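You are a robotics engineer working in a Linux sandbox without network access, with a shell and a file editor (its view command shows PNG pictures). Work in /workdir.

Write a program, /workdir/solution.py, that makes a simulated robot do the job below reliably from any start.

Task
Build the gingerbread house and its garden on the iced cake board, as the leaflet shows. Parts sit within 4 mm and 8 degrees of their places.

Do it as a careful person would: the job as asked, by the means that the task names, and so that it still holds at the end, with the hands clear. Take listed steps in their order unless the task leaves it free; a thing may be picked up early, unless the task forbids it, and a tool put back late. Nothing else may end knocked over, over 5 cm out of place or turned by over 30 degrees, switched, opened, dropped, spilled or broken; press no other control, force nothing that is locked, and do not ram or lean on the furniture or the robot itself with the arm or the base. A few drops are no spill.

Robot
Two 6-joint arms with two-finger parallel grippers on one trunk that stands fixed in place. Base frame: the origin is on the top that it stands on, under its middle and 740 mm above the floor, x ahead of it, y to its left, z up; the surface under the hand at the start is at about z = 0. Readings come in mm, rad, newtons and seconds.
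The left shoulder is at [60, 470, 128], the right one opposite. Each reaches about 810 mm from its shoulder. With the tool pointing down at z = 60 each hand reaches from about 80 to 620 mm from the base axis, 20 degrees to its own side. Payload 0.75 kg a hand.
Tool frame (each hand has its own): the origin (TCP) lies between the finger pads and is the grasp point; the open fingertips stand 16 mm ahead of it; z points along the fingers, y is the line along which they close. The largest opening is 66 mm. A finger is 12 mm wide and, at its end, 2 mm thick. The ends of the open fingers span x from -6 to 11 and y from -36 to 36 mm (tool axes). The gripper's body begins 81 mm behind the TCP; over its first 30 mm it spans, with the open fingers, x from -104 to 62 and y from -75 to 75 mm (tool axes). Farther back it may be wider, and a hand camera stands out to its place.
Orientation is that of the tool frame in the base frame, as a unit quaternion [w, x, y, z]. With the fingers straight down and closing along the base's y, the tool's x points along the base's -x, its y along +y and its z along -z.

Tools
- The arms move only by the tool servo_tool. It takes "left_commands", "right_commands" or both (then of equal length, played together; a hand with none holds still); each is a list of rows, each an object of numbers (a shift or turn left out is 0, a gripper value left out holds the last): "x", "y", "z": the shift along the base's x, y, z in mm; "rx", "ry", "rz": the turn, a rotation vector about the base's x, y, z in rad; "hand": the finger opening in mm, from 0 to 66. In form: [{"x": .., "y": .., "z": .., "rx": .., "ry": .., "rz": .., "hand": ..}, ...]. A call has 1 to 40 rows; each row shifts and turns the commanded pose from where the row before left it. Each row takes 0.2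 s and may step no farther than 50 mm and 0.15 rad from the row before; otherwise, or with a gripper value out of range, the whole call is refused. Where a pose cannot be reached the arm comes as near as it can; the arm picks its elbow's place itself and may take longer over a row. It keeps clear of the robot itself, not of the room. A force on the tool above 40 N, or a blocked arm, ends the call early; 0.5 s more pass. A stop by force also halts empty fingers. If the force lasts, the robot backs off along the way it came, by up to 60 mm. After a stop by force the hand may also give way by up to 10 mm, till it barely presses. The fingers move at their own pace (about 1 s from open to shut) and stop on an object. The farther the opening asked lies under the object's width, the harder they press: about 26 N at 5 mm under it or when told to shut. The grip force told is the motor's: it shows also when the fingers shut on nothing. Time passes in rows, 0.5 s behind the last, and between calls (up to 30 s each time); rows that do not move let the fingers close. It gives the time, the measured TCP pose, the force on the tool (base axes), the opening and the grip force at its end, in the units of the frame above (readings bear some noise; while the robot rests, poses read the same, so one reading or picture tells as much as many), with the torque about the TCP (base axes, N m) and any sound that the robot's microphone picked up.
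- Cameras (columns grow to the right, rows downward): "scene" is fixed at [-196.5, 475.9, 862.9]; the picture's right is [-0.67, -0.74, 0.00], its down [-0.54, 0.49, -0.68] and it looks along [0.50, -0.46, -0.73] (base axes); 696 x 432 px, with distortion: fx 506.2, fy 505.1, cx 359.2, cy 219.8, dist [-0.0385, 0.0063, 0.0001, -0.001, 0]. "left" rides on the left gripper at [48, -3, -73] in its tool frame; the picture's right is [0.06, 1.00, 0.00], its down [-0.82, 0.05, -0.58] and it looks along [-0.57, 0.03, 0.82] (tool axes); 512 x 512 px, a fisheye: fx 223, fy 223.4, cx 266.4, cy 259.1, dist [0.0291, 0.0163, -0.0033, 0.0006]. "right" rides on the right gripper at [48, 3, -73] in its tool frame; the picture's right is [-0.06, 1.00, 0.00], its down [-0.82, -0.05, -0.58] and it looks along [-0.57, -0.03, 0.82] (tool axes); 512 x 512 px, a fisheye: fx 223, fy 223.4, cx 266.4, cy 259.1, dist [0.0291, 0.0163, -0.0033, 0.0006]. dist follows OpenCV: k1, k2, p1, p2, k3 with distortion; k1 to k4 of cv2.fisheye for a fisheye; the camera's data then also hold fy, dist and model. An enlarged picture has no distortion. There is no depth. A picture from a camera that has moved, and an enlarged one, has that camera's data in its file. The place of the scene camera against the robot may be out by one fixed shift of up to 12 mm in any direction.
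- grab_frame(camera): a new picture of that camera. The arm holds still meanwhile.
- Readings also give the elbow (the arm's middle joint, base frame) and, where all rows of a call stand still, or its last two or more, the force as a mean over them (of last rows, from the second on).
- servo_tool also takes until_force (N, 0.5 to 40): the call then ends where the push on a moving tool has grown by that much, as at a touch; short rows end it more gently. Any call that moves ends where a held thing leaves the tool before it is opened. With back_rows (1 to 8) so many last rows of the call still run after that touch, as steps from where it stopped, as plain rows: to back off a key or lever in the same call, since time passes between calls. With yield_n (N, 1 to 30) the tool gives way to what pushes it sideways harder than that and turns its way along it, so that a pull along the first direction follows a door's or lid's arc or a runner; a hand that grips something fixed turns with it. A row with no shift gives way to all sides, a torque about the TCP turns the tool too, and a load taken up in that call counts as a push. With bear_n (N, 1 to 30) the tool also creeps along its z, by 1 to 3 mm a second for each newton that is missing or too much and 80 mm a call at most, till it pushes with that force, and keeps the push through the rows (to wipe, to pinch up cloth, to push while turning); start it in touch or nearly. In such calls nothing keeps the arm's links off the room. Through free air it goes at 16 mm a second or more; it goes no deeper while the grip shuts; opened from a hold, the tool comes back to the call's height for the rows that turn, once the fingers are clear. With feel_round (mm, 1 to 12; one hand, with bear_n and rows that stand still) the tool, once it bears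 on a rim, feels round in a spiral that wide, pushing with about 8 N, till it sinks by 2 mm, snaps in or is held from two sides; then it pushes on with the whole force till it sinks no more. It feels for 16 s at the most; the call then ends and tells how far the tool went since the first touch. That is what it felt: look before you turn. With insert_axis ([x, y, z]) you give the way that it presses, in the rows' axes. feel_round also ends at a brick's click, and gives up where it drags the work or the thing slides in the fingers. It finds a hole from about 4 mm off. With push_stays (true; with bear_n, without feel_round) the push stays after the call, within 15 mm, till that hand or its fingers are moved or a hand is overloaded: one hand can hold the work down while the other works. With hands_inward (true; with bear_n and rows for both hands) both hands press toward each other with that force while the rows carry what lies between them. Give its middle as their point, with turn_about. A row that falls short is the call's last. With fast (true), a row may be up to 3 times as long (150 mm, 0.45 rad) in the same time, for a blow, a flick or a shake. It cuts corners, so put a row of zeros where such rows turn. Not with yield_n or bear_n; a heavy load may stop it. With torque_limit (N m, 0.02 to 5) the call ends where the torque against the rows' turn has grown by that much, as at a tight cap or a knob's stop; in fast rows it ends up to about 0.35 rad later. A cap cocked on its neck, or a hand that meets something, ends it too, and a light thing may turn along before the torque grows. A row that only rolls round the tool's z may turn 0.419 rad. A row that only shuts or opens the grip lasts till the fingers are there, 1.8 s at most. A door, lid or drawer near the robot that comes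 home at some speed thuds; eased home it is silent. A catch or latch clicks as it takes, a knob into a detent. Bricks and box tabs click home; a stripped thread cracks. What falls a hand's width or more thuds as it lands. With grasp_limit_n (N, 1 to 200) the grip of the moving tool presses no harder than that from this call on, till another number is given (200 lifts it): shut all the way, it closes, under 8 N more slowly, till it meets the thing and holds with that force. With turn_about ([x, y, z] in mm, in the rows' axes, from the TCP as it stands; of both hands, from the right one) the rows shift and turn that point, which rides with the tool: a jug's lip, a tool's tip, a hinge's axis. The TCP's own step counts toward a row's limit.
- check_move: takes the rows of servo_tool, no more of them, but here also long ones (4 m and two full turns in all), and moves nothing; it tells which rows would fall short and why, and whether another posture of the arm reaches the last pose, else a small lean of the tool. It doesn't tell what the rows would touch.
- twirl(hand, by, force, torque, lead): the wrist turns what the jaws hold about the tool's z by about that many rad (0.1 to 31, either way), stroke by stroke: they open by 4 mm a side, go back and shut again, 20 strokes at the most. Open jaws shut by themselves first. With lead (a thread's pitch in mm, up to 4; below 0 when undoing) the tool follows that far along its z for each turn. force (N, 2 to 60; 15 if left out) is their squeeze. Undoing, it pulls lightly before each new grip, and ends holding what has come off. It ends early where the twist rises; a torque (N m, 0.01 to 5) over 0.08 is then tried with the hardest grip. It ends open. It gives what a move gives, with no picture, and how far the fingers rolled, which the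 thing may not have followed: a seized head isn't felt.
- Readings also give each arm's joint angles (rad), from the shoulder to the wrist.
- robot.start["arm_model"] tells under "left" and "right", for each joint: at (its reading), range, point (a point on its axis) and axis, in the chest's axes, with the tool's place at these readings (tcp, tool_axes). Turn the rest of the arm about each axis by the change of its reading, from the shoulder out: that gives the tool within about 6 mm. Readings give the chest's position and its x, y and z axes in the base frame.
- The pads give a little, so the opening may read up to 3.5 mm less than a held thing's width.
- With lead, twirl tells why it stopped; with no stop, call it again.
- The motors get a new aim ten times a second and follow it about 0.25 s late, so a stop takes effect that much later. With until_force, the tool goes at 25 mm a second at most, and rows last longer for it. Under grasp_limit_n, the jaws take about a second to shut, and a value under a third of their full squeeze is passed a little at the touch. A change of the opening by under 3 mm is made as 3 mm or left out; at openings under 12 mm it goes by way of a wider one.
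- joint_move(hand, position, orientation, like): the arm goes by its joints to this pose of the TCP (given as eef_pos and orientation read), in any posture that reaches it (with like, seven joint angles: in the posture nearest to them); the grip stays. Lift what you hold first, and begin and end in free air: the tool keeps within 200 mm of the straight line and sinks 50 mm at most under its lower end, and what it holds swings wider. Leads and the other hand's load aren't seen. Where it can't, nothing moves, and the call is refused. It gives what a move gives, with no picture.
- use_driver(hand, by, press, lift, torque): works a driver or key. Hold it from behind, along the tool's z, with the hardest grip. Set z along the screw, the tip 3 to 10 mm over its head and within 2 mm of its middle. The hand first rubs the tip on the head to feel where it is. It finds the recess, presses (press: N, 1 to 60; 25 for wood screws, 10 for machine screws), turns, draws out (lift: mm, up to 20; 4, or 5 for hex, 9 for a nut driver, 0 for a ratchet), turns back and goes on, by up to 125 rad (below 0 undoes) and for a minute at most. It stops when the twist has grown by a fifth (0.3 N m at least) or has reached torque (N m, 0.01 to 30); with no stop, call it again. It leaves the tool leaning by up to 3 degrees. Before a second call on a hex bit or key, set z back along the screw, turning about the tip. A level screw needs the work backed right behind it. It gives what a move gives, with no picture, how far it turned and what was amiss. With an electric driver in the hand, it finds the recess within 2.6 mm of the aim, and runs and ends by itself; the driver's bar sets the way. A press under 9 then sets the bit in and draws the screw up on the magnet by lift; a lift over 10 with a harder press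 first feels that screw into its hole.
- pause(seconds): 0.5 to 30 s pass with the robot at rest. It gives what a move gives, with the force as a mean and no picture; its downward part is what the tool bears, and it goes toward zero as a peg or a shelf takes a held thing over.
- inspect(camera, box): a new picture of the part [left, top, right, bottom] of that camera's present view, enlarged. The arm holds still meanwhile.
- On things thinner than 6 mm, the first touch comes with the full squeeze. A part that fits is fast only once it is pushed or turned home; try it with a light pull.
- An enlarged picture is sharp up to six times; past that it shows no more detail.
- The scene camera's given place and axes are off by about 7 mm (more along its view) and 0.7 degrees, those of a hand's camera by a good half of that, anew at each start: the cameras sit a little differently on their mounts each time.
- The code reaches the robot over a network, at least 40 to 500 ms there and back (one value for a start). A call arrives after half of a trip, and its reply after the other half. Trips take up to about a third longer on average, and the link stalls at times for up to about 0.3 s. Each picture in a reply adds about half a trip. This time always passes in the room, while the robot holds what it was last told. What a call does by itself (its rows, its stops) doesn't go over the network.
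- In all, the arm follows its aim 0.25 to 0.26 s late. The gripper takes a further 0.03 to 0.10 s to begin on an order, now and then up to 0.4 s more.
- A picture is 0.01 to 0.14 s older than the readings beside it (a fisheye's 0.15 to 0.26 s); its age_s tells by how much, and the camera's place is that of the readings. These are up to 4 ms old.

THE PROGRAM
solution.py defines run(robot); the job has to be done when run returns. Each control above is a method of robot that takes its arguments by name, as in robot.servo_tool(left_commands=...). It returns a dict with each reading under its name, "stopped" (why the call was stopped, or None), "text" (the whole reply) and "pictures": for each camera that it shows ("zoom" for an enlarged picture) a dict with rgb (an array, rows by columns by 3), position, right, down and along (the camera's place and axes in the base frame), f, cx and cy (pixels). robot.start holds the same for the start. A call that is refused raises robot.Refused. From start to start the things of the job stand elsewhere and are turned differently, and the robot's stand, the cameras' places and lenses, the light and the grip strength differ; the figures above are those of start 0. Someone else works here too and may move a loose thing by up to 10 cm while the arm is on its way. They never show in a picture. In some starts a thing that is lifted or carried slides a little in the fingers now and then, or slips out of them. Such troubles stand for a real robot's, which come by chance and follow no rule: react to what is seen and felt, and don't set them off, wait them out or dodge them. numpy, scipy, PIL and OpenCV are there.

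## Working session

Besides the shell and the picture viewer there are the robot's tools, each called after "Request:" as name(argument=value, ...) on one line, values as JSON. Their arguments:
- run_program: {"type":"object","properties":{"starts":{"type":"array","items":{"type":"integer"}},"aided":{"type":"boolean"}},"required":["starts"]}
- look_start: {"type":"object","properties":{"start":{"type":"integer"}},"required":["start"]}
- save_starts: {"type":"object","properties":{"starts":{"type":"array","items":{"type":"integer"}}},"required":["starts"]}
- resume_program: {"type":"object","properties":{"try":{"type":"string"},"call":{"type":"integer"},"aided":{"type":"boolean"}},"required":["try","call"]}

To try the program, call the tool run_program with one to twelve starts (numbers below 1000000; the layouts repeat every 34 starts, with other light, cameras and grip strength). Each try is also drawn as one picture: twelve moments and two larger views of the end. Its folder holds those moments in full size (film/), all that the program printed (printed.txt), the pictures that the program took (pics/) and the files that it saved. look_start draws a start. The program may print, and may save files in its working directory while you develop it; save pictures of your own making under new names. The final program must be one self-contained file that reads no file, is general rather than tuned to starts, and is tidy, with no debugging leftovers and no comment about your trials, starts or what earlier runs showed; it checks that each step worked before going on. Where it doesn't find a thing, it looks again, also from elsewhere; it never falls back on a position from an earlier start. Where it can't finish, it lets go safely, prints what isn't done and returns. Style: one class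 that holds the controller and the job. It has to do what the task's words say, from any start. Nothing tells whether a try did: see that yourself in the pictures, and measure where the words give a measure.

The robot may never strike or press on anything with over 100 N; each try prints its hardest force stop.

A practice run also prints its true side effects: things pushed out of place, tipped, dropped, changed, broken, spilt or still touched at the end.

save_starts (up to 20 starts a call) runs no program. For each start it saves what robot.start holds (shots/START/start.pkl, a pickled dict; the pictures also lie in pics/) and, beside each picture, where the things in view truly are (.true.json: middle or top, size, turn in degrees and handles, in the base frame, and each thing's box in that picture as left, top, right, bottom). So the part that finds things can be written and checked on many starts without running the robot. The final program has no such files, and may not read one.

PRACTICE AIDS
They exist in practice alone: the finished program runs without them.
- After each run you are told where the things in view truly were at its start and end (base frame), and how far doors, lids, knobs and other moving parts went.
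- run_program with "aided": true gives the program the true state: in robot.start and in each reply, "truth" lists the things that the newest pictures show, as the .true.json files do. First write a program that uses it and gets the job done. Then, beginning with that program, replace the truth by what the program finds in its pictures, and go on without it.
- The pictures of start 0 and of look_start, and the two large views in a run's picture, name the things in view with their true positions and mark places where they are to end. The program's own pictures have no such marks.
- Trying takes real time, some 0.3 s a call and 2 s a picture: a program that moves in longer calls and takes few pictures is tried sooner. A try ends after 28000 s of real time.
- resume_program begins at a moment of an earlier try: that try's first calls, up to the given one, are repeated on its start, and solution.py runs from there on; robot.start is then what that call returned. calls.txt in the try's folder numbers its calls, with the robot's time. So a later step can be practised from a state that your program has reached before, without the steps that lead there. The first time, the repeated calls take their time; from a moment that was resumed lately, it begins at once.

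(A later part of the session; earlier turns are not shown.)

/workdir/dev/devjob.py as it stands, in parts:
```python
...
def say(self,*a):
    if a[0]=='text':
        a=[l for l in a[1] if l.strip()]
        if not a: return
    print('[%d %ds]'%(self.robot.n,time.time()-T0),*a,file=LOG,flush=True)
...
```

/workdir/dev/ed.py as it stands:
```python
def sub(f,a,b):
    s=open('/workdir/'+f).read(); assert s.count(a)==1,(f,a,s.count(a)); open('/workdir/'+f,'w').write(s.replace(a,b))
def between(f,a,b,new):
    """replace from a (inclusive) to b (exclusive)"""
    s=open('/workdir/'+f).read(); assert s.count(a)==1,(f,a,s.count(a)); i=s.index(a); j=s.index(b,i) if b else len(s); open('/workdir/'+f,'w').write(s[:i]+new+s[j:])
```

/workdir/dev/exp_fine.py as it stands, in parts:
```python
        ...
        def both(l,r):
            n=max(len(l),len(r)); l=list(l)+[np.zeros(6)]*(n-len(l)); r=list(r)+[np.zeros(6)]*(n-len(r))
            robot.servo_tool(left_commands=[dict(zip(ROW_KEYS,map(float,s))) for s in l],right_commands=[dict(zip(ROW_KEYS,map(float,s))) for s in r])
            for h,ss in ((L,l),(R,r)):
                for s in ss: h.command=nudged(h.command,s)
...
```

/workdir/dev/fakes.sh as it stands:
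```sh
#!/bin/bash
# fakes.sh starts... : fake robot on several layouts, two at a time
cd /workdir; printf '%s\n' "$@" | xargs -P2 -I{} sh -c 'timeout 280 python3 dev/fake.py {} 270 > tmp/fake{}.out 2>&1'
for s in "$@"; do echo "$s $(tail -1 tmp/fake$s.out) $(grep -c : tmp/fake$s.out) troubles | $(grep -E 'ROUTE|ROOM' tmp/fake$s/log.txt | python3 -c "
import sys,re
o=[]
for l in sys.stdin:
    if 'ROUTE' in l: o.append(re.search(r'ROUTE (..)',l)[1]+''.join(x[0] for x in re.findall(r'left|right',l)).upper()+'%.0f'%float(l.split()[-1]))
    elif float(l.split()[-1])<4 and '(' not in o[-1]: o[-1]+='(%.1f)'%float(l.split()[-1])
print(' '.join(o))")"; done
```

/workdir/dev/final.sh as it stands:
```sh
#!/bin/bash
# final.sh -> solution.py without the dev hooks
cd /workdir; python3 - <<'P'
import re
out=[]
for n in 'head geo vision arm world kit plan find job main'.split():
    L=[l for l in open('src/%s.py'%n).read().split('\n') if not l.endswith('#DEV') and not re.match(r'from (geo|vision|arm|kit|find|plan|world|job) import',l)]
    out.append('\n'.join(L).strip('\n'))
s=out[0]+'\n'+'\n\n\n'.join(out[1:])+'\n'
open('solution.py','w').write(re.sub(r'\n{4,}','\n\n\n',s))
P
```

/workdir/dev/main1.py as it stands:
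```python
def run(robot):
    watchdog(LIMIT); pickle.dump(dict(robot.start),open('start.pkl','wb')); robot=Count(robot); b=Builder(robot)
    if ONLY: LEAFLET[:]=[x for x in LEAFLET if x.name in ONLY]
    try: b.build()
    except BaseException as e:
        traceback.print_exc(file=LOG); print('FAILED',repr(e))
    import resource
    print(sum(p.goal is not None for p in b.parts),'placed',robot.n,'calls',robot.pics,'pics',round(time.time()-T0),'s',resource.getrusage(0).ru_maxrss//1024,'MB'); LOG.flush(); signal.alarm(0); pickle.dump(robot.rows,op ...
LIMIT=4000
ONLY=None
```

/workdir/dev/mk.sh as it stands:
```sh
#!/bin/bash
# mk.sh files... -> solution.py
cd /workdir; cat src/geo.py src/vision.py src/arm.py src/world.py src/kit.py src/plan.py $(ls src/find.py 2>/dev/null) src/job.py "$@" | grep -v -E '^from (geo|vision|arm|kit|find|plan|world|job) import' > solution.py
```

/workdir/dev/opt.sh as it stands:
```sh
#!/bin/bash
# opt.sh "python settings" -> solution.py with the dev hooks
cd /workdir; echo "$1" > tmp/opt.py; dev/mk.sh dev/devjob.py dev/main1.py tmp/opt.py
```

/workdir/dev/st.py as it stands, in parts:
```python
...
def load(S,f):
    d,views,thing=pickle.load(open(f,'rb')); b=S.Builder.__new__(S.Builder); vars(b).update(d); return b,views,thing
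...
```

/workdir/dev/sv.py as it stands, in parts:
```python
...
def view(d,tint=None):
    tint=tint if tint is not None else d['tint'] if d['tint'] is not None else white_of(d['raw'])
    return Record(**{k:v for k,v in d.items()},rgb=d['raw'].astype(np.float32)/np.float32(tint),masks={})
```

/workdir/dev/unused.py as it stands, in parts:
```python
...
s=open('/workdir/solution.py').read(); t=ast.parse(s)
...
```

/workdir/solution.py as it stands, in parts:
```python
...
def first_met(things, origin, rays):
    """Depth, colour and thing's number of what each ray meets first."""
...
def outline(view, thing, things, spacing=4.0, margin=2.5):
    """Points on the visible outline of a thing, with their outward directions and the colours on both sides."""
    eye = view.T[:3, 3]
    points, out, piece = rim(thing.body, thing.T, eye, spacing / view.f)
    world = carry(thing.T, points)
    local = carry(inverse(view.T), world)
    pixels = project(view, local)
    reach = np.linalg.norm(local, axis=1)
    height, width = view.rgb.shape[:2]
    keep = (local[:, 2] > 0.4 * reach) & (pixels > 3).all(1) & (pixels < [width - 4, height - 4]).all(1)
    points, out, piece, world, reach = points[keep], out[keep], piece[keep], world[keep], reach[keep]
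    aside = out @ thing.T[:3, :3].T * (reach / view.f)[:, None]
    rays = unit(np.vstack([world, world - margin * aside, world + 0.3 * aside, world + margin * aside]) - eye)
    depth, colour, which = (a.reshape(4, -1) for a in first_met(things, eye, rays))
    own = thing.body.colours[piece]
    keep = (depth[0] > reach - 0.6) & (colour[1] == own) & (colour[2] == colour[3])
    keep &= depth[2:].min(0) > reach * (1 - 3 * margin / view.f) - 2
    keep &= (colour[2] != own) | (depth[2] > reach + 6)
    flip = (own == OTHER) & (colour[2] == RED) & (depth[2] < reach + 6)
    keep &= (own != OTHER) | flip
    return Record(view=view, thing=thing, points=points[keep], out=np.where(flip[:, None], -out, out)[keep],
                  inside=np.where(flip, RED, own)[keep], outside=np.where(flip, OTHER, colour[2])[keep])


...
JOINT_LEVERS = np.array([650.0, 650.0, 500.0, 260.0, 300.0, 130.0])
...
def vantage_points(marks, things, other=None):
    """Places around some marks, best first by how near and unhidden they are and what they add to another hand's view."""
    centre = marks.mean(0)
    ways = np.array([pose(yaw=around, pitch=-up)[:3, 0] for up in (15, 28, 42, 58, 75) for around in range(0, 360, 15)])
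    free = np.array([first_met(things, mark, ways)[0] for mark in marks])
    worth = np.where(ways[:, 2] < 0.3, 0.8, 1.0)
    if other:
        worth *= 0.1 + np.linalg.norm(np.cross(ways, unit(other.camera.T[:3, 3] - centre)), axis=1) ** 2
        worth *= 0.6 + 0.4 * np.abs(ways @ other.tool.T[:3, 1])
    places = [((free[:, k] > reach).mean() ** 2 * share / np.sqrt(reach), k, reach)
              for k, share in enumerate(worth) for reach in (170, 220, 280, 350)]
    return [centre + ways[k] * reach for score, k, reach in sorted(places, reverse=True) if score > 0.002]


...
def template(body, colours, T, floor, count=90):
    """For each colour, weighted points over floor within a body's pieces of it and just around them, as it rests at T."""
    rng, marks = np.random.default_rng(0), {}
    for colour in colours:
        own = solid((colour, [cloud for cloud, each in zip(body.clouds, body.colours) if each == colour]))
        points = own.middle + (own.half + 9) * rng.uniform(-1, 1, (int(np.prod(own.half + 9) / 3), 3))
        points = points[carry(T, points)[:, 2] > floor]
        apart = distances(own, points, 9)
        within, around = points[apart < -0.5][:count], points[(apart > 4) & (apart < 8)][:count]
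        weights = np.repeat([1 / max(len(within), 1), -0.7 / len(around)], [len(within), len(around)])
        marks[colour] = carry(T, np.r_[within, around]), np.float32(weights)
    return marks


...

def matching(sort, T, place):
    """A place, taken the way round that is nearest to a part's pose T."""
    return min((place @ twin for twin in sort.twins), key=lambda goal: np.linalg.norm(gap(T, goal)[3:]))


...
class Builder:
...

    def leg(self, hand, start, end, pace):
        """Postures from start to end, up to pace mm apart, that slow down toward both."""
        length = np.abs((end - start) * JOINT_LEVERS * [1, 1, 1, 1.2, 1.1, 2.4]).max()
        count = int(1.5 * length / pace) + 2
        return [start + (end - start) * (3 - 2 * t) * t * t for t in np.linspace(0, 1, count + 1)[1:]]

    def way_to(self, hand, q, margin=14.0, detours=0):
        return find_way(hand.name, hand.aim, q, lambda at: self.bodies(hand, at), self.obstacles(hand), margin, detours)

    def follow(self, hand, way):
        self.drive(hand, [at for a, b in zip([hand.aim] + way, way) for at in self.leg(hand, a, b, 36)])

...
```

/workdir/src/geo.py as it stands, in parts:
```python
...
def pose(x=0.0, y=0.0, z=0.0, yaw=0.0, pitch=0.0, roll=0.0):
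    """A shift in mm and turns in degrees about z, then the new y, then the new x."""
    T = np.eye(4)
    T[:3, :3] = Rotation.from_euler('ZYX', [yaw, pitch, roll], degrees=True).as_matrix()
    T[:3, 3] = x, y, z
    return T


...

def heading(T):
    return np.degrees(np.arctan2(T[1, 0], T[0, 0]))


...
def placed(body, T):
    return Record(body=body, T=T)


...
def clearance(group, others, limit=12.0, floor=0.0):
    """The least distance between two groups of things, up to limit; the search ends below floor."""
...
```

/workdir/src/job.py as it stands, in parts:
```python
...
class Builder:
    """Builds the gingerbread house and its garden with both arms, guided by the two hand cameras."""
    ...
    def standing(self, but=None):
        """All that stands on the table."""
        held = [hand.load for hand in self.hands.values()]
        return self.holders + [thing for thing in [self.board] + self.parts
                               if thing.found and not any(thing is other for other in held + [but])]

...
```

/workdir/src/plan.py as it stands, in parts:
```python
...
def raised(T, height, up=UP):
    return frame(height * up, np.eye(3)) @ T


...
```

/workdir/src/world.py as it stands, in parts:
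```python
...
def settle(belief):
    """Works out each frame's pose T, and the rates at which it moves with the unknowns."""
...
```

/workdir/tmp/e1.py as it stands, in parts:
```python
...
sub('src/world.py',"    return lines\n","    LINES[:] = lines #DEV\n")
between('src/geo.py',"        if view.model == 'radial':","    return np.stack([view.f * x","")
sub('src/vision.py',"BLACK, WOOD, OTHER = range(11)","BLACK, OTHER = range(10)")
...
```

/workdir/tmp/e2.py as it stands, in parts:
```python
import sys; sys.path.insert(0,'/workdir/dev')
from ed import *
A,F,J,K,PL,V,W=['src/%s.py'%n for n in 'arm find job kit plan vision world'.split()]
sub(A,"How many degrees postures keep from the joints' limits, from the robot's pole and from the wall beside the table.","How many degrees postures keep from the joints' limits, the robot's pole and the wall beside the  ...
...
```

```bash
cd /workdir && cat > tmp/e3.py <<'P'
import sys; sys.path.insert(0,'/workdir/dev')
from ed import *
A,F,J,K,PL,V,W=['src/%s.py'%n for n in 'arm find job kit plan vision world'.split()]
sub(F,"For each colour, weighted points over floor within a body's pieces of it and just around them, as it rests at T.","For each colour, weighted points over floor, in a body's pieces of it and just around them, as it rests at T.")
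sub(PL,"Places around some marks, best first by how near and unhidden they are and what they add to another hand's view.","Places around some marks, best first: near, unhidden, and adding much to what another hand sees.")
sub('src/geo.py',"""def heading(T):
    return np.degrees(np.arctan2(T[1, 0], T[0, 0]))
""","""def heading(T): #DEV
    return np.degrees(np.arctan2(T[1, 0], T[0, 0])) #DEV
""")
sub(V,"depth, colour, which = (a.reshape(4, -1) for a in first_met(things, eye, rays))","depth, colour, _ = (a.reshape(4, -1) for a in first_met(things, eye, rays))")
between(J,"    def leg(self, hand, start, end, pace):","    def way_to(self","")
sub(J,"for at in self.leg(hand, a, b, 36)]","for at in eased(a, b, 36)]")
sub(J,"def matching(sort, T, place):",'''def eased(start, end, pace):
    """Postures from start to end, up to pace mm apart, that slow down toward both."""
    length = np.abs((end - start) * JOINT_LEVERS * [1, 1, 1, 1.2, 1.1, 2.4]).max()
    count = int(1.5 * length / pace) + 2
    return [start + (end - start) * (3 - 2 * t) * t * t for t in np.linspace(0, 1, count + 1)[1:]]


def matching(sort, T, place):''')
P
python3 tmp/e3.py; dev/final.sh; python3 dev/unused.py; awk 'length>120' solution.py; grep -n "^class\|#" solution.py; grep -n "\.leg(" dev/*.py
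```

```text
unused top ['run']
Builder unused methods ['__init__']
undefined self. set()
tool_at unused {'self'}
bodies unused {'self'}
around unused {'self'}
unread fields []
20:# ---------------------------------------------------------------- poses
74:# ---------------------------------------------------------------- solids
199:# ---------------------------------------------------------------- cameras
234:# ---------------------------------------------------------------- pictures
428:# ---------------------------------------------------------------- the arms
500:# ---------------------------------------------------------------- what the robot believes
501:# Arms, cameras and things form a tree of frames. One Kalman filter holds the errors of all of them.
679:# ---------------------------------------------------------------- the gripper
695:# ---------------------------------------------------------------- the kit, in mm
696:# A biscuit's frame lies in the middle of its foot, with x along it and z up. A roof's frame lies under it.
869:# ---------------------------------------------------------------- choosing grasps
1064:# ---------------------------------------------------------------- ways through the air, and places to look from
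1141:# ---------------------------------------------------------------- finding things anywhere on the table
1142:# The space over the table is cut into cells. Each colour's hull tells how many pictures show that colour at a cell.
1377:# ---------------------------------------------------------------- the controller and the job
1439:class Builder:
1471:    # ------------------------------------------------------------ where things are
1516:    # ------------------------------------------------------------ moving
1645:    # ------------------------------------------------------------ looking
1775:    # ------------------------------------------------------------ getting ready
1858:    # ------------------------------------------------------------ handling a part
2079:    # ------------------------------------------------------------ the job
```

```bash
cd /workdir && dev/opt.sh "LIMIT=5000; ONLY=None" && time dev/fakes.sh 3 14; python3 - <<'P'
import json,glob
for s in range(20):
    for c in ('scene',):
        d=json.load(open(f'/workdir/shots/{s}/pics/000_{c}.true.json'))
        b=[t for t in (d if isinstance(d,list) else d['things']) if 'board' in t['name']]
        print(s,[ (round(t['centre'][0]),round(t['centre'][1]),round(t['yaw'])) for t in b],end='; ')
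P
ls runs | awk -F_ '{a[$1]=a[$1]" "substr($2,6)} END{for(k in a) print k,a[k]}' | sort | tail -8
```

```text
3 17 placed 1071 calls 258 pics 111 s 278 MB 0 troubles | wiL0 doL0 waLRLR17(3.6) waL1(3.7) doR1 roLRL16 roL1 chR0 spR1 spRL9 poR4 poRL10(3.8) feR1 feR1 loR0 caR0 caR0
14 17 placed 1070 calls 258 pics 98 s 275 MB 0 troubles | wiL0 doL0 waLRLR17(3.6) waL1(3.6) doR1 roLRL16 roL1 chR0 spR1 spRL9 poR4 poRL10(3.8) feR1 feR2 loR0 caR0 caR0
0 [(264, -55, -174)]; 1 [(324, 8, -86)]; 2 [(263, 14, 86)]; 3 [(302, 8, -86)]; 4 [(319, -1, -89)]; 5 [(310, 10, -90)]; 6 [(300, 5, -91)]; 7 [(263, 27, 176)]; 8 [(310, 10, -90)]; 9 [(320, 0, -90)]; 10 [(298, 0, -89)]; 11 [(299, 18, -88)]; 12 [(310, -36, -92)]; 13 [(263, 6, -167)]; 14 [(300, 4, -92)]; 15 [(319, 3, -89)]; 16 [(274, 18, 5)]; 17 [(266, -40, -15)]; 18 [(325, 20, -91)]; 19 [(313, -51, -90)]; 012  2 3
013  35 38 39 40 41 42 43 44 45 46 47 48
014  36 37 38 39
016  36 37 38 39 40 41 42 43
017  44 45 46 47 48 49 50 51
018  68 69 72 75 79 80 81 87
020  102 103 104 105 106 107
021  138 139 141 144 146 150 152 154
real	1m51.762s
user	3m23.333s
sys	0m1.960s
```

```bash
cd /workdir && cat > dev/moved.py <<'P'
# dev only: in some starts the beliefs about a roof and the chimney are put off, as if they had been moved after the survey
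_ready=Builder.get_ready
def get_ready(self):
    _ready(self)
    n=int(round(abs(self.robot.start['right_eef_pos'][0])*10)); rng=np.random.default_rng(n)
    if n%3: return
    for name in ('roof','chimney'):
        part=next((p for p in self.parts if p.name==name and p.found),None)
        for _ in range(200 if part else 0):
            a,r=rng.uniform(0,2*np.pi),rng.uniform(20,90)
            T=pose(*part.T[:3,3]+[r*np.cos(a),r*np.sin(a),0],rng.uniform(-25,25))@pose(*-part.T[:3,3])@part.T
            if clearance([placed(part.body,raised(T,3))],self.standing(part),25)>=25 and 130<T[0,3]<420 and abs(T[1,3])<440:
                self.say('MOVED',name,part.T[:3,3].round(),T[:3,3].round()); part.local=T; settle(self.belief); break
Builder.get_ready=get_ready
P
echo "LIMIT=4500; ONLY=None" > tmp/opt.py; dev/mk.sh dev/devjob.py dev/main1.py dev/moved.py tmp/opt.py; python3 - <<'P'
import pickle
for s in range(20):
    st=pickle.load(open(f'/workdir/shots/{s}/start.pkl','rb')); print(s,int(round(abs(st['right_eef_pos'][0])*10))%3,end='; ')
P
```

```text
0 0; 1 0; 2 1; 3 2; 4 0; 5 2; 6 2; 7 2; 8 1; 9 0; 10 1; 11 0; 12 1; 13 0; 14 1; 15 0; 16 2; 17 0; 18 1; 19 0; 
```

Request:
run_program(starts=[170,171,173,177,178,181,184,189], aided=false)

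```text
start 170: the program ran to its end; ended at 2418 s after 1197 calls; force stops 0; side effects: none; picture: runs/022_start170/film.png
truly, at the start (base frame, mm): iced cake board middle [264.0, -55.0, 15.0], turned -174.0 degrees; doorway gable middle [425.0, 342.0, 64.0], turned -90.0 degrees; gingerbread wall middle [360.0, 342.0, 40.0], turned -90.0 degrees; gingerbread roof middle [245.0, 342.0, 22.0], turned -90.0 degrees; window gable middle [425.0, 198.0, 64.0], turned -90.0 degrees; gingerbread wall middle [360.0, 198.0, 40.0], turned -90.0 degrees; gingerbread roof middle [202.0, 189.0, 22.0], turned -134.0 degrees; split-top tree biscuit middle [359.0, -252.0, 41.0], turned -88.0 degrees; pointed tree biscuit middle [424.0, -250.0, 46.0], turned -88.0 degrees; gingerbread fence middle [285.0, -258.0, 27.0], turned -88.0 degrees; candy cane middle [366.0, -443.0, 46.0], turned -88.0 degrees; split-top tree biscuit middle [363.0, -342.0, 41.0], turned -88.0 degrees; pointed tree biscuit middle [427.0, -340.0, 46.0], turned -88.0 degrees; gingerbread fence middle [288.0, -353.0, 27.0], turned -88.0 degrees; candy cane middle [431.0, -441.0, 46.0], turned -88.0 degrees; chocolate door biscuit middle [214.0, -257.0, 32.0], turned -88.0 degrees
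truly, at the end (base frame, mm): iced cake board middle [264.0, -54.0, 15.0], turned -174.0 degrees; doorway gable middle [265.0, -58.0, 68.0], turned -175.0 degrees; gingerbread wall middle [230.0, -102.0, 44.0], turned -85.0 degrees; gingerbread roof middle [309.0, -94.0, 100.0], turned 95.0 degrees; window gable middle [273.0, -138.0, 68.0], turned 6.0 degrees; gingerbread wall middle [308.0, -95.0, 44.0], turned 96.0 degrees; gingerbread roof middle [229.0, -101.0, 100.0], turned -84.0 degrees; split-top tree biscuit middle [168.0, -113.0, 45.0], turned 96.0 degrees; pointed tree biscuit middle [372.0, -93.0, 50.0], turned -175.0 degrees; gingerbread fence middle [175.0, 36.0, 31.0], turned 6.0 degrees; candy cane middle [293.0, 48.0, 50.0], turned 6.0 degrees; split-top tree biscuit middle [371.0, -93.0, 45.0], turned 96.0 degrees; pointed tree biscuit middle [168.0, -113.0, 50.0], turned 5.0 degrees; gingerbread fence middle [335.0, 52.0, 31.0], turned 5.0 degrees; candy cane middle [216.0, 40.0, 50.0], turned -174.0 degrees; chocolate door biscuit middle [282.0, -26.0, 36.0], turned -85.0 degrees
The house and its garden are built.
17 placed 1197 calls 275 pics 2707 s 448 MB

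start 171: the program ran to its end; ended at 2969 s after 1597 calls; force stops 0; side effects: none; picture: runs/022_start171/film.png
truly, at the start (base frame, mm): iced cake board middle [324.0, 8.0, 15.0], turned -86.0 degrees; doorway gable middle [429.0, 401.0, 64.0], turned -89.0 degrees; gingerbread wall middle [364.0, 400.0, 40.0], turned -89.0 degrees; gingerbread roof middle [249.0, 398.0, 22.0], turned -89.0 degrees; window gable middle [431.0, 257.0, 64.0], turned -89.0 degrees; gingerbread wall middle [366.0, 256.0, 40.0], turned -89.0 degrees; gingerbread roof middle [200.0, 256.0, 22.0], turned -167.0 degrees; split-top tree biscuit middle [360.0, -205.0, 41.0], turned -90.0 degrees; pointed tree biscuit middle [425.0, -205.0, 46.0], turned -90.0 degrees; gingerbread fence middle [285.0, -208.0, 27.0], turned -90.0 degrees; candy cane middle [360.0, -397.0, 46.0], turned -90.0 degrees; split-top tree biscuit middle [360.0, -295.0, 41.0], turned -90.0 degrees; pointed tree biscuit middle [425.0, -295.0, 46.0], turned -90.0 degrees; gingerbread fence middle [285.0, -303.0, 27.0], turned -90.0 degrees; candy cane middle [425.0, -397.0, 46.0], turned -90.0 degrees; chocolate door biscuit middle [215.0, -205.0, 32.0], turned -90.0 degrees
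truly, at the end (base frame, mm): iced cake board middle [326.0, 8.0, 15.0], turned -86.0 degrees; doorway gable middle [331.0, 9.0, 68.0], turned 94.0 degrees; gingerbread wall middle [373.0, -28.0, 44.0], turned -176.0 degrees; gingerbread roof middle [368.0, 51.0, 100.0], turned -176.0 degrees; window gable middle [410.0, 14.0, 68.0], turned 94.0 degrees; gingerbread wall middle [368.0, 51.0, 44.0], turned -176.0 degrees; gingerbread roof middle [373.0, -28.0, 100.0], turned 4.0 degrees; split-top tree biscuit middle [383.0, -90.0, 45.0], turned -176.0 degrees; pointed tree biscuit middle [384.0, -89.0, 50.0], turned -86.0 degrees; gingerbread fence middle [234.0, -77.0, 31.0], turned -86.0 degrees; candy cane middle [226.0, 41.0, 50.0], turned 93.0 degrees; split-top tree biscuit middle [370.0, 112.0, 45.0], turned -176.0 degrees; pointed tree biscuit middle [371.0, 112.0, 50.0], turned 94.0 degrees; gingerbread fence middle [223.0, 82.0, 31.0], turned 94.0 degrees; candy cane middle [230.0, -37.0, 50.0], turned -87.0 degrees; chocolate door biscuit middle [300.0, 28.0, 36.0], turned 4.0 degrees
chimney: the chimney is not where it was
chimney: the chimney is not where it was
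pointed tree: there is no room for the fingers as they hold the pointed tree
The house and its garden are built.
17 placed 1597 calls 383 pics 3368 s 868 MB

start 173: the program ran to its end; ended at 2258 s after 1152 calls; force stops 0; side effects: none; picture: runs/022_start173/film.png
truly, at the start (base frame, mm): iced cake board middle [302.0, 8.0, 15.0], turned -86.0 degrees; doorway gable middle [433.0, 395.0, 64.0], turned -90.0 degrees; gingerbread wall middle [368.0, 396.0, 40.0], turned -90.0 degrees; gingerbread roof middle [253.0, 397.0, 22.0], turned -90.0 degrees; window gable middle [432.0, 251.0, 64.0], turned -90.0 degrees; gingerbread wall middle [367.0, 252.0, 40.0], turned -90.0 degrees; gingerbread roof middle [254.0, 239.0, 22.0], turned -27.0 degrees; split-top tree biscuit middle [360.0, -205.0, 41.0], turned -90.0 degrees; pointed tree biscuit middle [425.0, -205.0, 46.0], turned -90.0 degrees; gingerbread fence middle [285.0, -208.0, 27.0], turned -90.0 degrees; candy cane middle [360.0, -397.0, 46.0], turned -90.0 degrees; split-top tree biscuit middle [360.0, -295.0, 41.0], turned -90.0 degrees; pointed tree biscuit middle [425.0, -295.0, 46.0], turned -90.0 degrees; gingerbread fence middle [285.0, -303.0, 27.0], turned -90.0 degrees; candy cane middle [425.0, -397.0, 46.0], turned -90.0 degrees; chocolate door biscuit middle [215.0, -205.0, 32.0], turned -90.0 degrees
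truly, at the end (base frame, mm): iced cake board middle [303.0, 8.0, 15.0], turned -86.0 degrees; doorway gable middle [308.0, 9.0, 68.0], turned 93.0 degrees; gingerbread wall middle [350.0, -29.0, 44.0], turned -176.0 degrees; gingerbread roof middle [351.0, -28.0, 100.0], turned 3.0 degrees; window gable middle [388.0, 14.0, 68.0], turned -87.0 degrees; gingerbread wall middle [346.0, 51.0, 44.0], turned 3.0 degrees; gingerbread roof middle [346.0, 51.0, 100.0], turned -177.0 degrees; split-top tree biscuit middle [348.0, 113.0, 45.0], turned 4.0 degrees; pointed tree biscuit middle [360.0, -89.0, 50.0], turned 93.0 degrees; gingerbread fence middle [211.0, -77.0, 31.0], turned 94.0 degrees; candy cane middle [203.0, 41.0, 50.0], turned 93.0 degrees; split-top tree biscuit middle [359.0, -90.0, 45.0], turned -176.0 degrees; pointed tree biscuit middle [348.0, 112.0, 50.0], turned 93.0 degrees; gingerbread fence middle [201.0, 83.0, 31.0], turned 94.0 degrees; candy cane middle [207.0, -36.0, 50.0], turned -87.0 degrees; chocolate door biscuit middle [277.0, 28.0, 36.0], turned 4.0 degrees
The house and its garden are built.
17 placed 1152 calls 266 pics 2538 s 456 MB

start 177: the program ran to its end; ended at 2711 s after 1367 calls; force stops 0; side effects: none; picture: runs/022_start177/film.png
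truly, at the start (base frame, mm): iced cake board middle [263.0, 27.0, 15.0], turned 176.0 degrees; doorway gable middle [425.0, 392.0, 64.0], turned -90.0 degrees; gingerbread wall middle [360.0, 392.0, 40.0], turned -90.0 degrees; gingerbread roof middle [257.0, 411.0, 22.0], turned 125.0 degrees; window gable middle [425.0, 248.0, 64.0], turned -90.0 degrees; gingerbread wall middle [360.0, 248.0, 40.0], turned -90.0 degrees; gingerbread roof middle [223.0, 227.0, 22.0], turned 6.0 degrees; split-top tree biscuit middle [360.0, -205.0, 41.0], turned -90.0 degrees; pointed tree biscuit middle [425.0, -205.0, 46.0], turned -90.0 degrees; gingerbread fence middle [285.0, -208.0, 27.0], turned -90.0 degrees; candy cane middle [360.0, -397.0, 46.0], turned -90.0 degrees; split-top tree biscuit middle [360.0, -295.0, 41.0], turned -90.0 degrees; pointed tree biscuit middle [425.0, -295.0, 46.0], turned -90.0 degrees; gingerbread fence middle [285.0, -303.0, 27.0], turned -90.0 degrees; candy cane middle [425.0, -397.0, 46.0], turned -90.0 degrees; chocolate door biscuit middle [215.0, -205.0, 32.0], turned -90.0 degrees
truly, at the end (base frame, mm): iced cake board middle [264.0, 27.0, 15.0], turned 176.0 degrees; doorway gable middle [264.0, 21.0, 68.0], turned -4.0 degrees; gingerbread wall middle [221.0, -15.0, 44.0], turned 86.0 degrees; gingerbread roof middle [301.0, -21.0, 100.0], turned 86.0 degrees; window gable middle [258.0, -58.0, 68.0], turned 176.0 degrees; gingerbread wall middle [301.0, -20.0, 44.0], turned 86.0 degrees; gingerbread roof middle [221.0, -16.0, 100.0], turned -94.0 degrees; split-top tree biscuit middle [159.0, -16.0, 45.0], turned 86.0 degrees; pointed tree biscuit middle [159.0, -16.0, 50.0], turned 176.0 degrees; gingerbread fence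 middle [351.0, 118.0, 31.0], turned -4.0 degrees; candy cane middle [309.0, 122.0, 50.0], turned -4.0 degrees; split-top tree biscuit middle [362.0, -30.0, 45.0], turned 86.0 degrees; pointed tree biscuit middle [363.0, -29.0, 50.0], turned 176.0 degrees; gingerbread fence middle [191.0, 129.0, 31.0], turned -4.0 degrees; candy cane middle [232.0, 127.0, 50.0], turned 176.0 degrees; chocolate door biscuit middle [287.0, 49.0, 36.0], turned -94.0 degrees
roof: the roof lies the other way round
roof: the roof lies the other way round
fence: there is no room for the fingers as they hold the fence
cane: the fingers do not get round the cane
cane: the fingers do not get round the cane
The house and its garden are built.
17 placed 1367 calls 327 pics 2985 s 600 MB

start 178: the program ran to its end; ended at 2380 s after 1209 calls; force stops 0; side effects: none; picture: runs/022_start178/film.png
truly, at the start (base frame, mm): iced cake board middle [310.0, 10.0, 15.0], turned -90.0 degrees; doorway gable middle [427.0, 389.0, 64.0], turned -92.0 degrees; gingerbread wall middle [363.0, 391.0, 40.0], turned -92.0 degrees; gingerbread roof middle [218.0, 360.0, 22.0], turned 147.0 degrees; window gable middle [423.0, 245.0, 64.0], turned -92.0 degrees; gingerbread wall middle [358.0, 247.0, 40.0], turned -92.0 degrees; gingerbread roof middle [246.0, 211.0, 22.0], turned 2.0 degrees; split-top tree biscuit middle [360.0, -205.0, 41.0], turned -88.0 degrees; pointed tree biscuit middle [425.0, -202.0, 46.0], turned -88.0 degrees; gingerbread fence middle [285.0, -211.0, 27.0], turned -88.0 degrees; candy cane middle [367.0, -396.0, 46.0], turned -88.0 degrees; split-top tree biscuit middle [363.0, -295.0, 41.0], turned -88.0 degrees; pointed tree biscuit middle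 [428.0, -292.0, 46.0], turned -88.0 degrees; gingerbread fence middle [289.0, -306.0, 27.0], turned -88.0 degrees; candy cane middle [432.0, -394.0, 46.0], turned -88.0 degrees; chocolate door biscuit middle [215.0, -211.0, 32.0], turned -88.0 degrees
truly, at the end (base frame, mm): iced cake board middle [310.0, 11.0, 15.0], turned -90.0 degrees; doorway gable middle [316.0, 11.0, 68.0], turned 90.0 degrees; gingerbread wall middle [356.0, 50.0, 44.0], turned 180.0 degrees; gingerbread roof middle [357.0, 50.0, 100.0], turned 180.0 degrees; window gable middle [396.0, 10.0, 68.0], turned 90.0 degrees; gingerbread wall middle [356.0, -29.0, 44.0], turned 180.0 degrees; gingerbread roof middle [356.0, -29.0, 100.0], turned 0.0 degrees; split-top tree biscuit middle [360.0, -91.0, 45.0], turned 180.0 degrees; pointed tree biscuit middle [362.0, 110.0, 50.0], turned -89.0 degrees; gingerbread fence middle [212.0, -69.0, 31.0], turned 90.0 degrees; candy cane middle [212.0, 49.0, 50.0], turned 90.0 degrees; split-top tree biscuit middle [361.0, 111.0, 45.0], turned -180.0 degrees; pointed tree biscuit middle [361.0, -91.0, 50.0], turned 90.0 degrees; gingerbread fence middle [212.0, 91.0, 31.0], turned 90.0 degrees; candy cane middle [212.0, -28.0, 50.0], turned -90.0 degrees; chocolate door biscuit middle [286.0, 32.0, 36.0], turned 0.0 degrees
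The house and its garden are built.
17 placed 1209 calls 280 pics 2723 s 408 MB

start 181: the program ran to its end; ended at 2560 s after 1419 calls; force stops 0; side effects: none; picture: runs/022_start181/film.png
truly, at the start (base frame, mm): iced cake board middle [299.0, 18.0, 15.0], turned -88.0 degrees; doorway gable middle [425.0, 392.0, 64.0], turned -90.0 degrees; gingerbread wall middle [360.0, 392.0, 40.0], turned -90.0 degrees; gingerbread roof middle [300.0, 405.0, 22.0], turned 92.0 degrees; window gable middle [425.0, 248.0, 64.0], turned -90.0 degrees; gingerbread wall middle [360.0, 248.0, 40.0], turned -90.0 degrees; gingerbread roof middle [161.0, 328.0, 21.0], turned -152.0 degrees; split-top tree biscuit middle [356.0, -198.0, 41.0], turned -89.0 degrees; pointed tree biscuit middle [421.0, -197.0, 46.0], turned -89.0 degrees; gingerbread fence middle [281.0, -203.0, 27.0], turned -89.0 degrees; candy cane middle [360.0, -390.0, 46.0], turned -89.0 degrees; split-top tree biscuit middle [358.0, -288.0, 41.0], turned -89.0 degrees; pointed tree biscuit middle [423.0, -287.0, 46.0], turned -89.0 degrees; gingerbread fence middle [283.0, -297.0, 27.0], turned -89.0 degrees; candy cane middle [425.0, -388.0, 46.0], turned -89.0 degrees; chocolate door biscuit middle [211.0, -201.0, 32.0], turned -89.0 degrees
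truly, at the end (base frame, mm): iced cake board middle [298.0, 29.0, 15.0], turned -88.0 degrees; doorway gable middle [303.0, 29.0, 68.0], turned 92.0 degrees; gingerbread wall middle [344.0, -10.0, 44.0], turned -178.0 degrees; gingerbread roof middle [345.0, -9.0, 100.0], turned 2.0 degrees; window gable middle [382.0, 32.0, 68.0], turned 92.0 degrees; gingerbread wall middle [341.0, 71.0, 44.0], turned 2.0 degrees; gingerbread roof middle [341.0, 71.0, 100.0], turned -178.0 degrees; split-top tree biscuit middle [352.0, -71.0, 45.0], turned 2.0 degrees; pointed tree biscuit middle [346.0, 131.0, 50.0], turned -87.0 degrees; gingerbread fence middle [202.0, -54.0, 31.0], turned -88.0 degrees; candy cane middle [199.0, 64.0, 50.0], turned 92.0 degrees; split-top tree biscuit middle [345.0, 132.0, 45.0], turned 2.0 degrees; pointed tree biscuit middle [352.0, -71.0, 50.0], turned 92.0 degrees; gingerbread fence middle [197.0, 105.0, 31.0], turned 92.0 degrees; candy cane middle [201.0, -13.0, 50.0], turned -89.0 degrees; chocolate door biscuit middle [272.0, 49.0, 36.0], turned 2.0 degrees
wall: a move was stopped: stopped in row 5 (left hand): the held thing left the tool; the commanded pose is now the measured one
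wall: the fingers did not shut on the wall
The house and its garden are built.
17 placed 1419 calls 339 pics 3039 s 398 MB

start 184: the program ran to its end; ended at 2951 s after 1439 calls; force stops 0; side effects: none; picture: runs/022_start184/film.png
truly, at the start (base frame, mm): iced cake board middle [300.0, 4.0, 15.0], turned -92.0 degrees; doorway gable middle [425.0, 392.0, 64.0], turned -90.0 degrees; gingerbread wall middle [360.0, 392.0, 40.0], turned -90.0 degrees; gingerbread roof middle [271.0, 404.0, 22.0], turned 25.0 degrees; window gable middle [425.0, 248.0, 64.0], turned -90.0 degrees; gingerbread wall middle [360.0, 248.0, 40.0], turned -90.0 degrees; gingerbread roof middle [267.0, 247.0, 22.0], turned 40.0 degrees; split-top tree biscuit middle [360.0, -205.0, 41.0], turned -90.0 degrees; pointed tree biscuit middle [425.0, -205.0, 46.0], turned -90.0 degrees; gingerbread fence middle [285.0, -208.0, 27.0], turned -90.0 degrees; candy cane middle [360.0, -397.0, 46.0], turned -90.0 degrees; split-top tree biscuit middle [360.0, -295.0, 41.0], turned -90.0 degrees; pointed tree biscuit middle [425.0, -295.0, 46.0], turned -90.0 degrees; gingerbread fence middle [285.0, -303.0, 27.0], turned -90.0 degrees; candy cane middle [425.0, -397.0, 46.0], turned -90.0 degrees; chocolate door biscuit middle [215.0, -205.0, 32.0], turned -90.0 degrees
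truly, at the end (base frame, mm): iced cake board middle [299.0, 3.0, 15.0], turned -93.0 degrees; doorway gable middle [305.0, 3.0, 68.0], turned 87.0 degrees; gingerbread wall middle [347.0, 40.0, 44.0], turned 176.0 degrees; gingerbread roof middle [347.0, 41.0, 100.0], turned 176.0 degrees; window gable middle [384.0, -2.0, 68.0], turned -93.0 degrees; gingerbread wall middle [342.0, -39.0, 44.0], turned -4.0 degrees; gingerbread roof middle [342.0, -39.0, 99.0], turned -3.0 degrees; split-top tree biscuit middle [355.0, 101.0, 45.0], turned -3.0 degrees; pointed tree biscuit middle [345.0, -100.0, 50.0], turned 87.0 degrees; gingerbread fence middle [197.0, -71.0, 31.0], turned 87.0 degrees; candy cane middle [199.0, -30.0, 50.0], turned -95.0 degrees; split-top tree biscuit middle [344.0, -101.0, 45.0], turned 177.0 degrees; pointed tree biscuit middle [356.0, 100.0, 50.0], turned 86.0 degrees; gingerbread fence middle [205.0, 89.0, 31.0], turned 87.0 degrees; candy cane middle [204.0, 47.0, 50.0], turned 87.0 degrees; chocolate door biscuit middle [276.0, 26.0, 36.0], turned -3.0 degrees
roof: a part has slipped out of the fingers
roof: the roof lies the other way round
roof: a move was stopped: stopped in row 3 (left hand): the held thing left the tool; the commanded pose is now the measured one
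roof: the roof lies the other way round
The house and its garden are built.
17 placed 1439 calls 357 pics 3458 s 419 MB

start 189: the program ran to its end; ended at 2473 s after 1190 calls; force stops 0; side effects: none; picture: runs/022_start189/film.png
truly, at the start (base frame, mm): iced cake board middle [313.0, -51.0, 15.0], turned -90.0 degrees; doorway gable middle [425.0, 346.0, 64.0], turned -88.0 degrees; gingerbread wall middle [360.0, 344.0, 40.0], turned -88.0 degrees; gingerbread roof middle [245.0, 339.0, 22.0], turned -88.0 degrees; window gable middle [431.0, 202.0, 64.0], turned -88.0 degrees; gingerbread wall middle [366.0, 200.0, 40.0], turned -88.0 degrees; gingerbread roof middle [236.0, 174.0, 22.0], turned 18.0 degrees; split-top tree biscuit middle [360.0, -255.0, 41.0], turned -90.0 degrees; pointed tree biscuit middle [425.0, -255.0, 46.0], turned -90.0 degrees; gingerbread fence middle [285.0, -258.0, 27.0], turned -90.0 degrees; candy cane middle [360.0, -447.0, 46.0], turned -90.0 degrees; split-top tree biscuit middle [360.0, -345.0, 41.0], turned -90.0 degrees; pointed tree biscuit middle [425.0, -345.0, 46.0], turned -90.0 degrees; gingerbread fence middle [285.0, -353.0, 27.0], turned -90.0 degrees; candy cane middle [425.0, -447.0, 46.0], turned -90.0 degrees; chocolate door biscuit middle [215.0, -255.0, 32.0], turned -90.0 degrees
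truly, at the end (base frame, mm): iced cake board middle [314.0, -51.0, 15.0], turned -90.0 degrees; doorway gable middle [319.0, -50.0, 68.0], turned 90.0 degrees; gingerbread wall middle [359.0, -90.0, 44.0], turned 0.0 degrees; gingerbread roof middle [359.0, -11.0, 100.0], turned 180.0 degrees; window gable middle [399.0, -51.0, 68.0], turned -90.0 degrees; gingerbread wall middle [359.0, -11.0, 44.0], turned 180.0 degrees; gingerbread roof middle [359.0, -90.0, 100.0], turned 0.0 degrees; split-top tree biscuit middle [364.0, -153.0, 45.0], turned 180.0 degrees; pointed tree biscuit middle [365.0, 52.0, 50.0], turned -90.0 degrees; gingerbread fence middle [215.0, -130.0, 31.0], turned -90.0 degrees; candy cane middle [216.0, -11.0, 50.0], turned 90.0 degrees; split-top tree biscuit middle [365.0, 51.0, 45.0], turned 0.0 degrees; pointed tree biscuit middle [364.0, -152.0, 50.0], turned -90.0 degrees; gingerbread fence middle [215.0, 30.0, 31.0], turned 90.0 degrees; candy cane middle [215.0, -89.0, 50.0], turned -91.0 degrees; chocolate door biscuit middle [289.0, -29.0, 36.0], turned 0.0 degrees
roof: the roof is not where it was
The house and its garden are built.
17 placed 1190 calls 292 pics 2748 s 782 MB
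```

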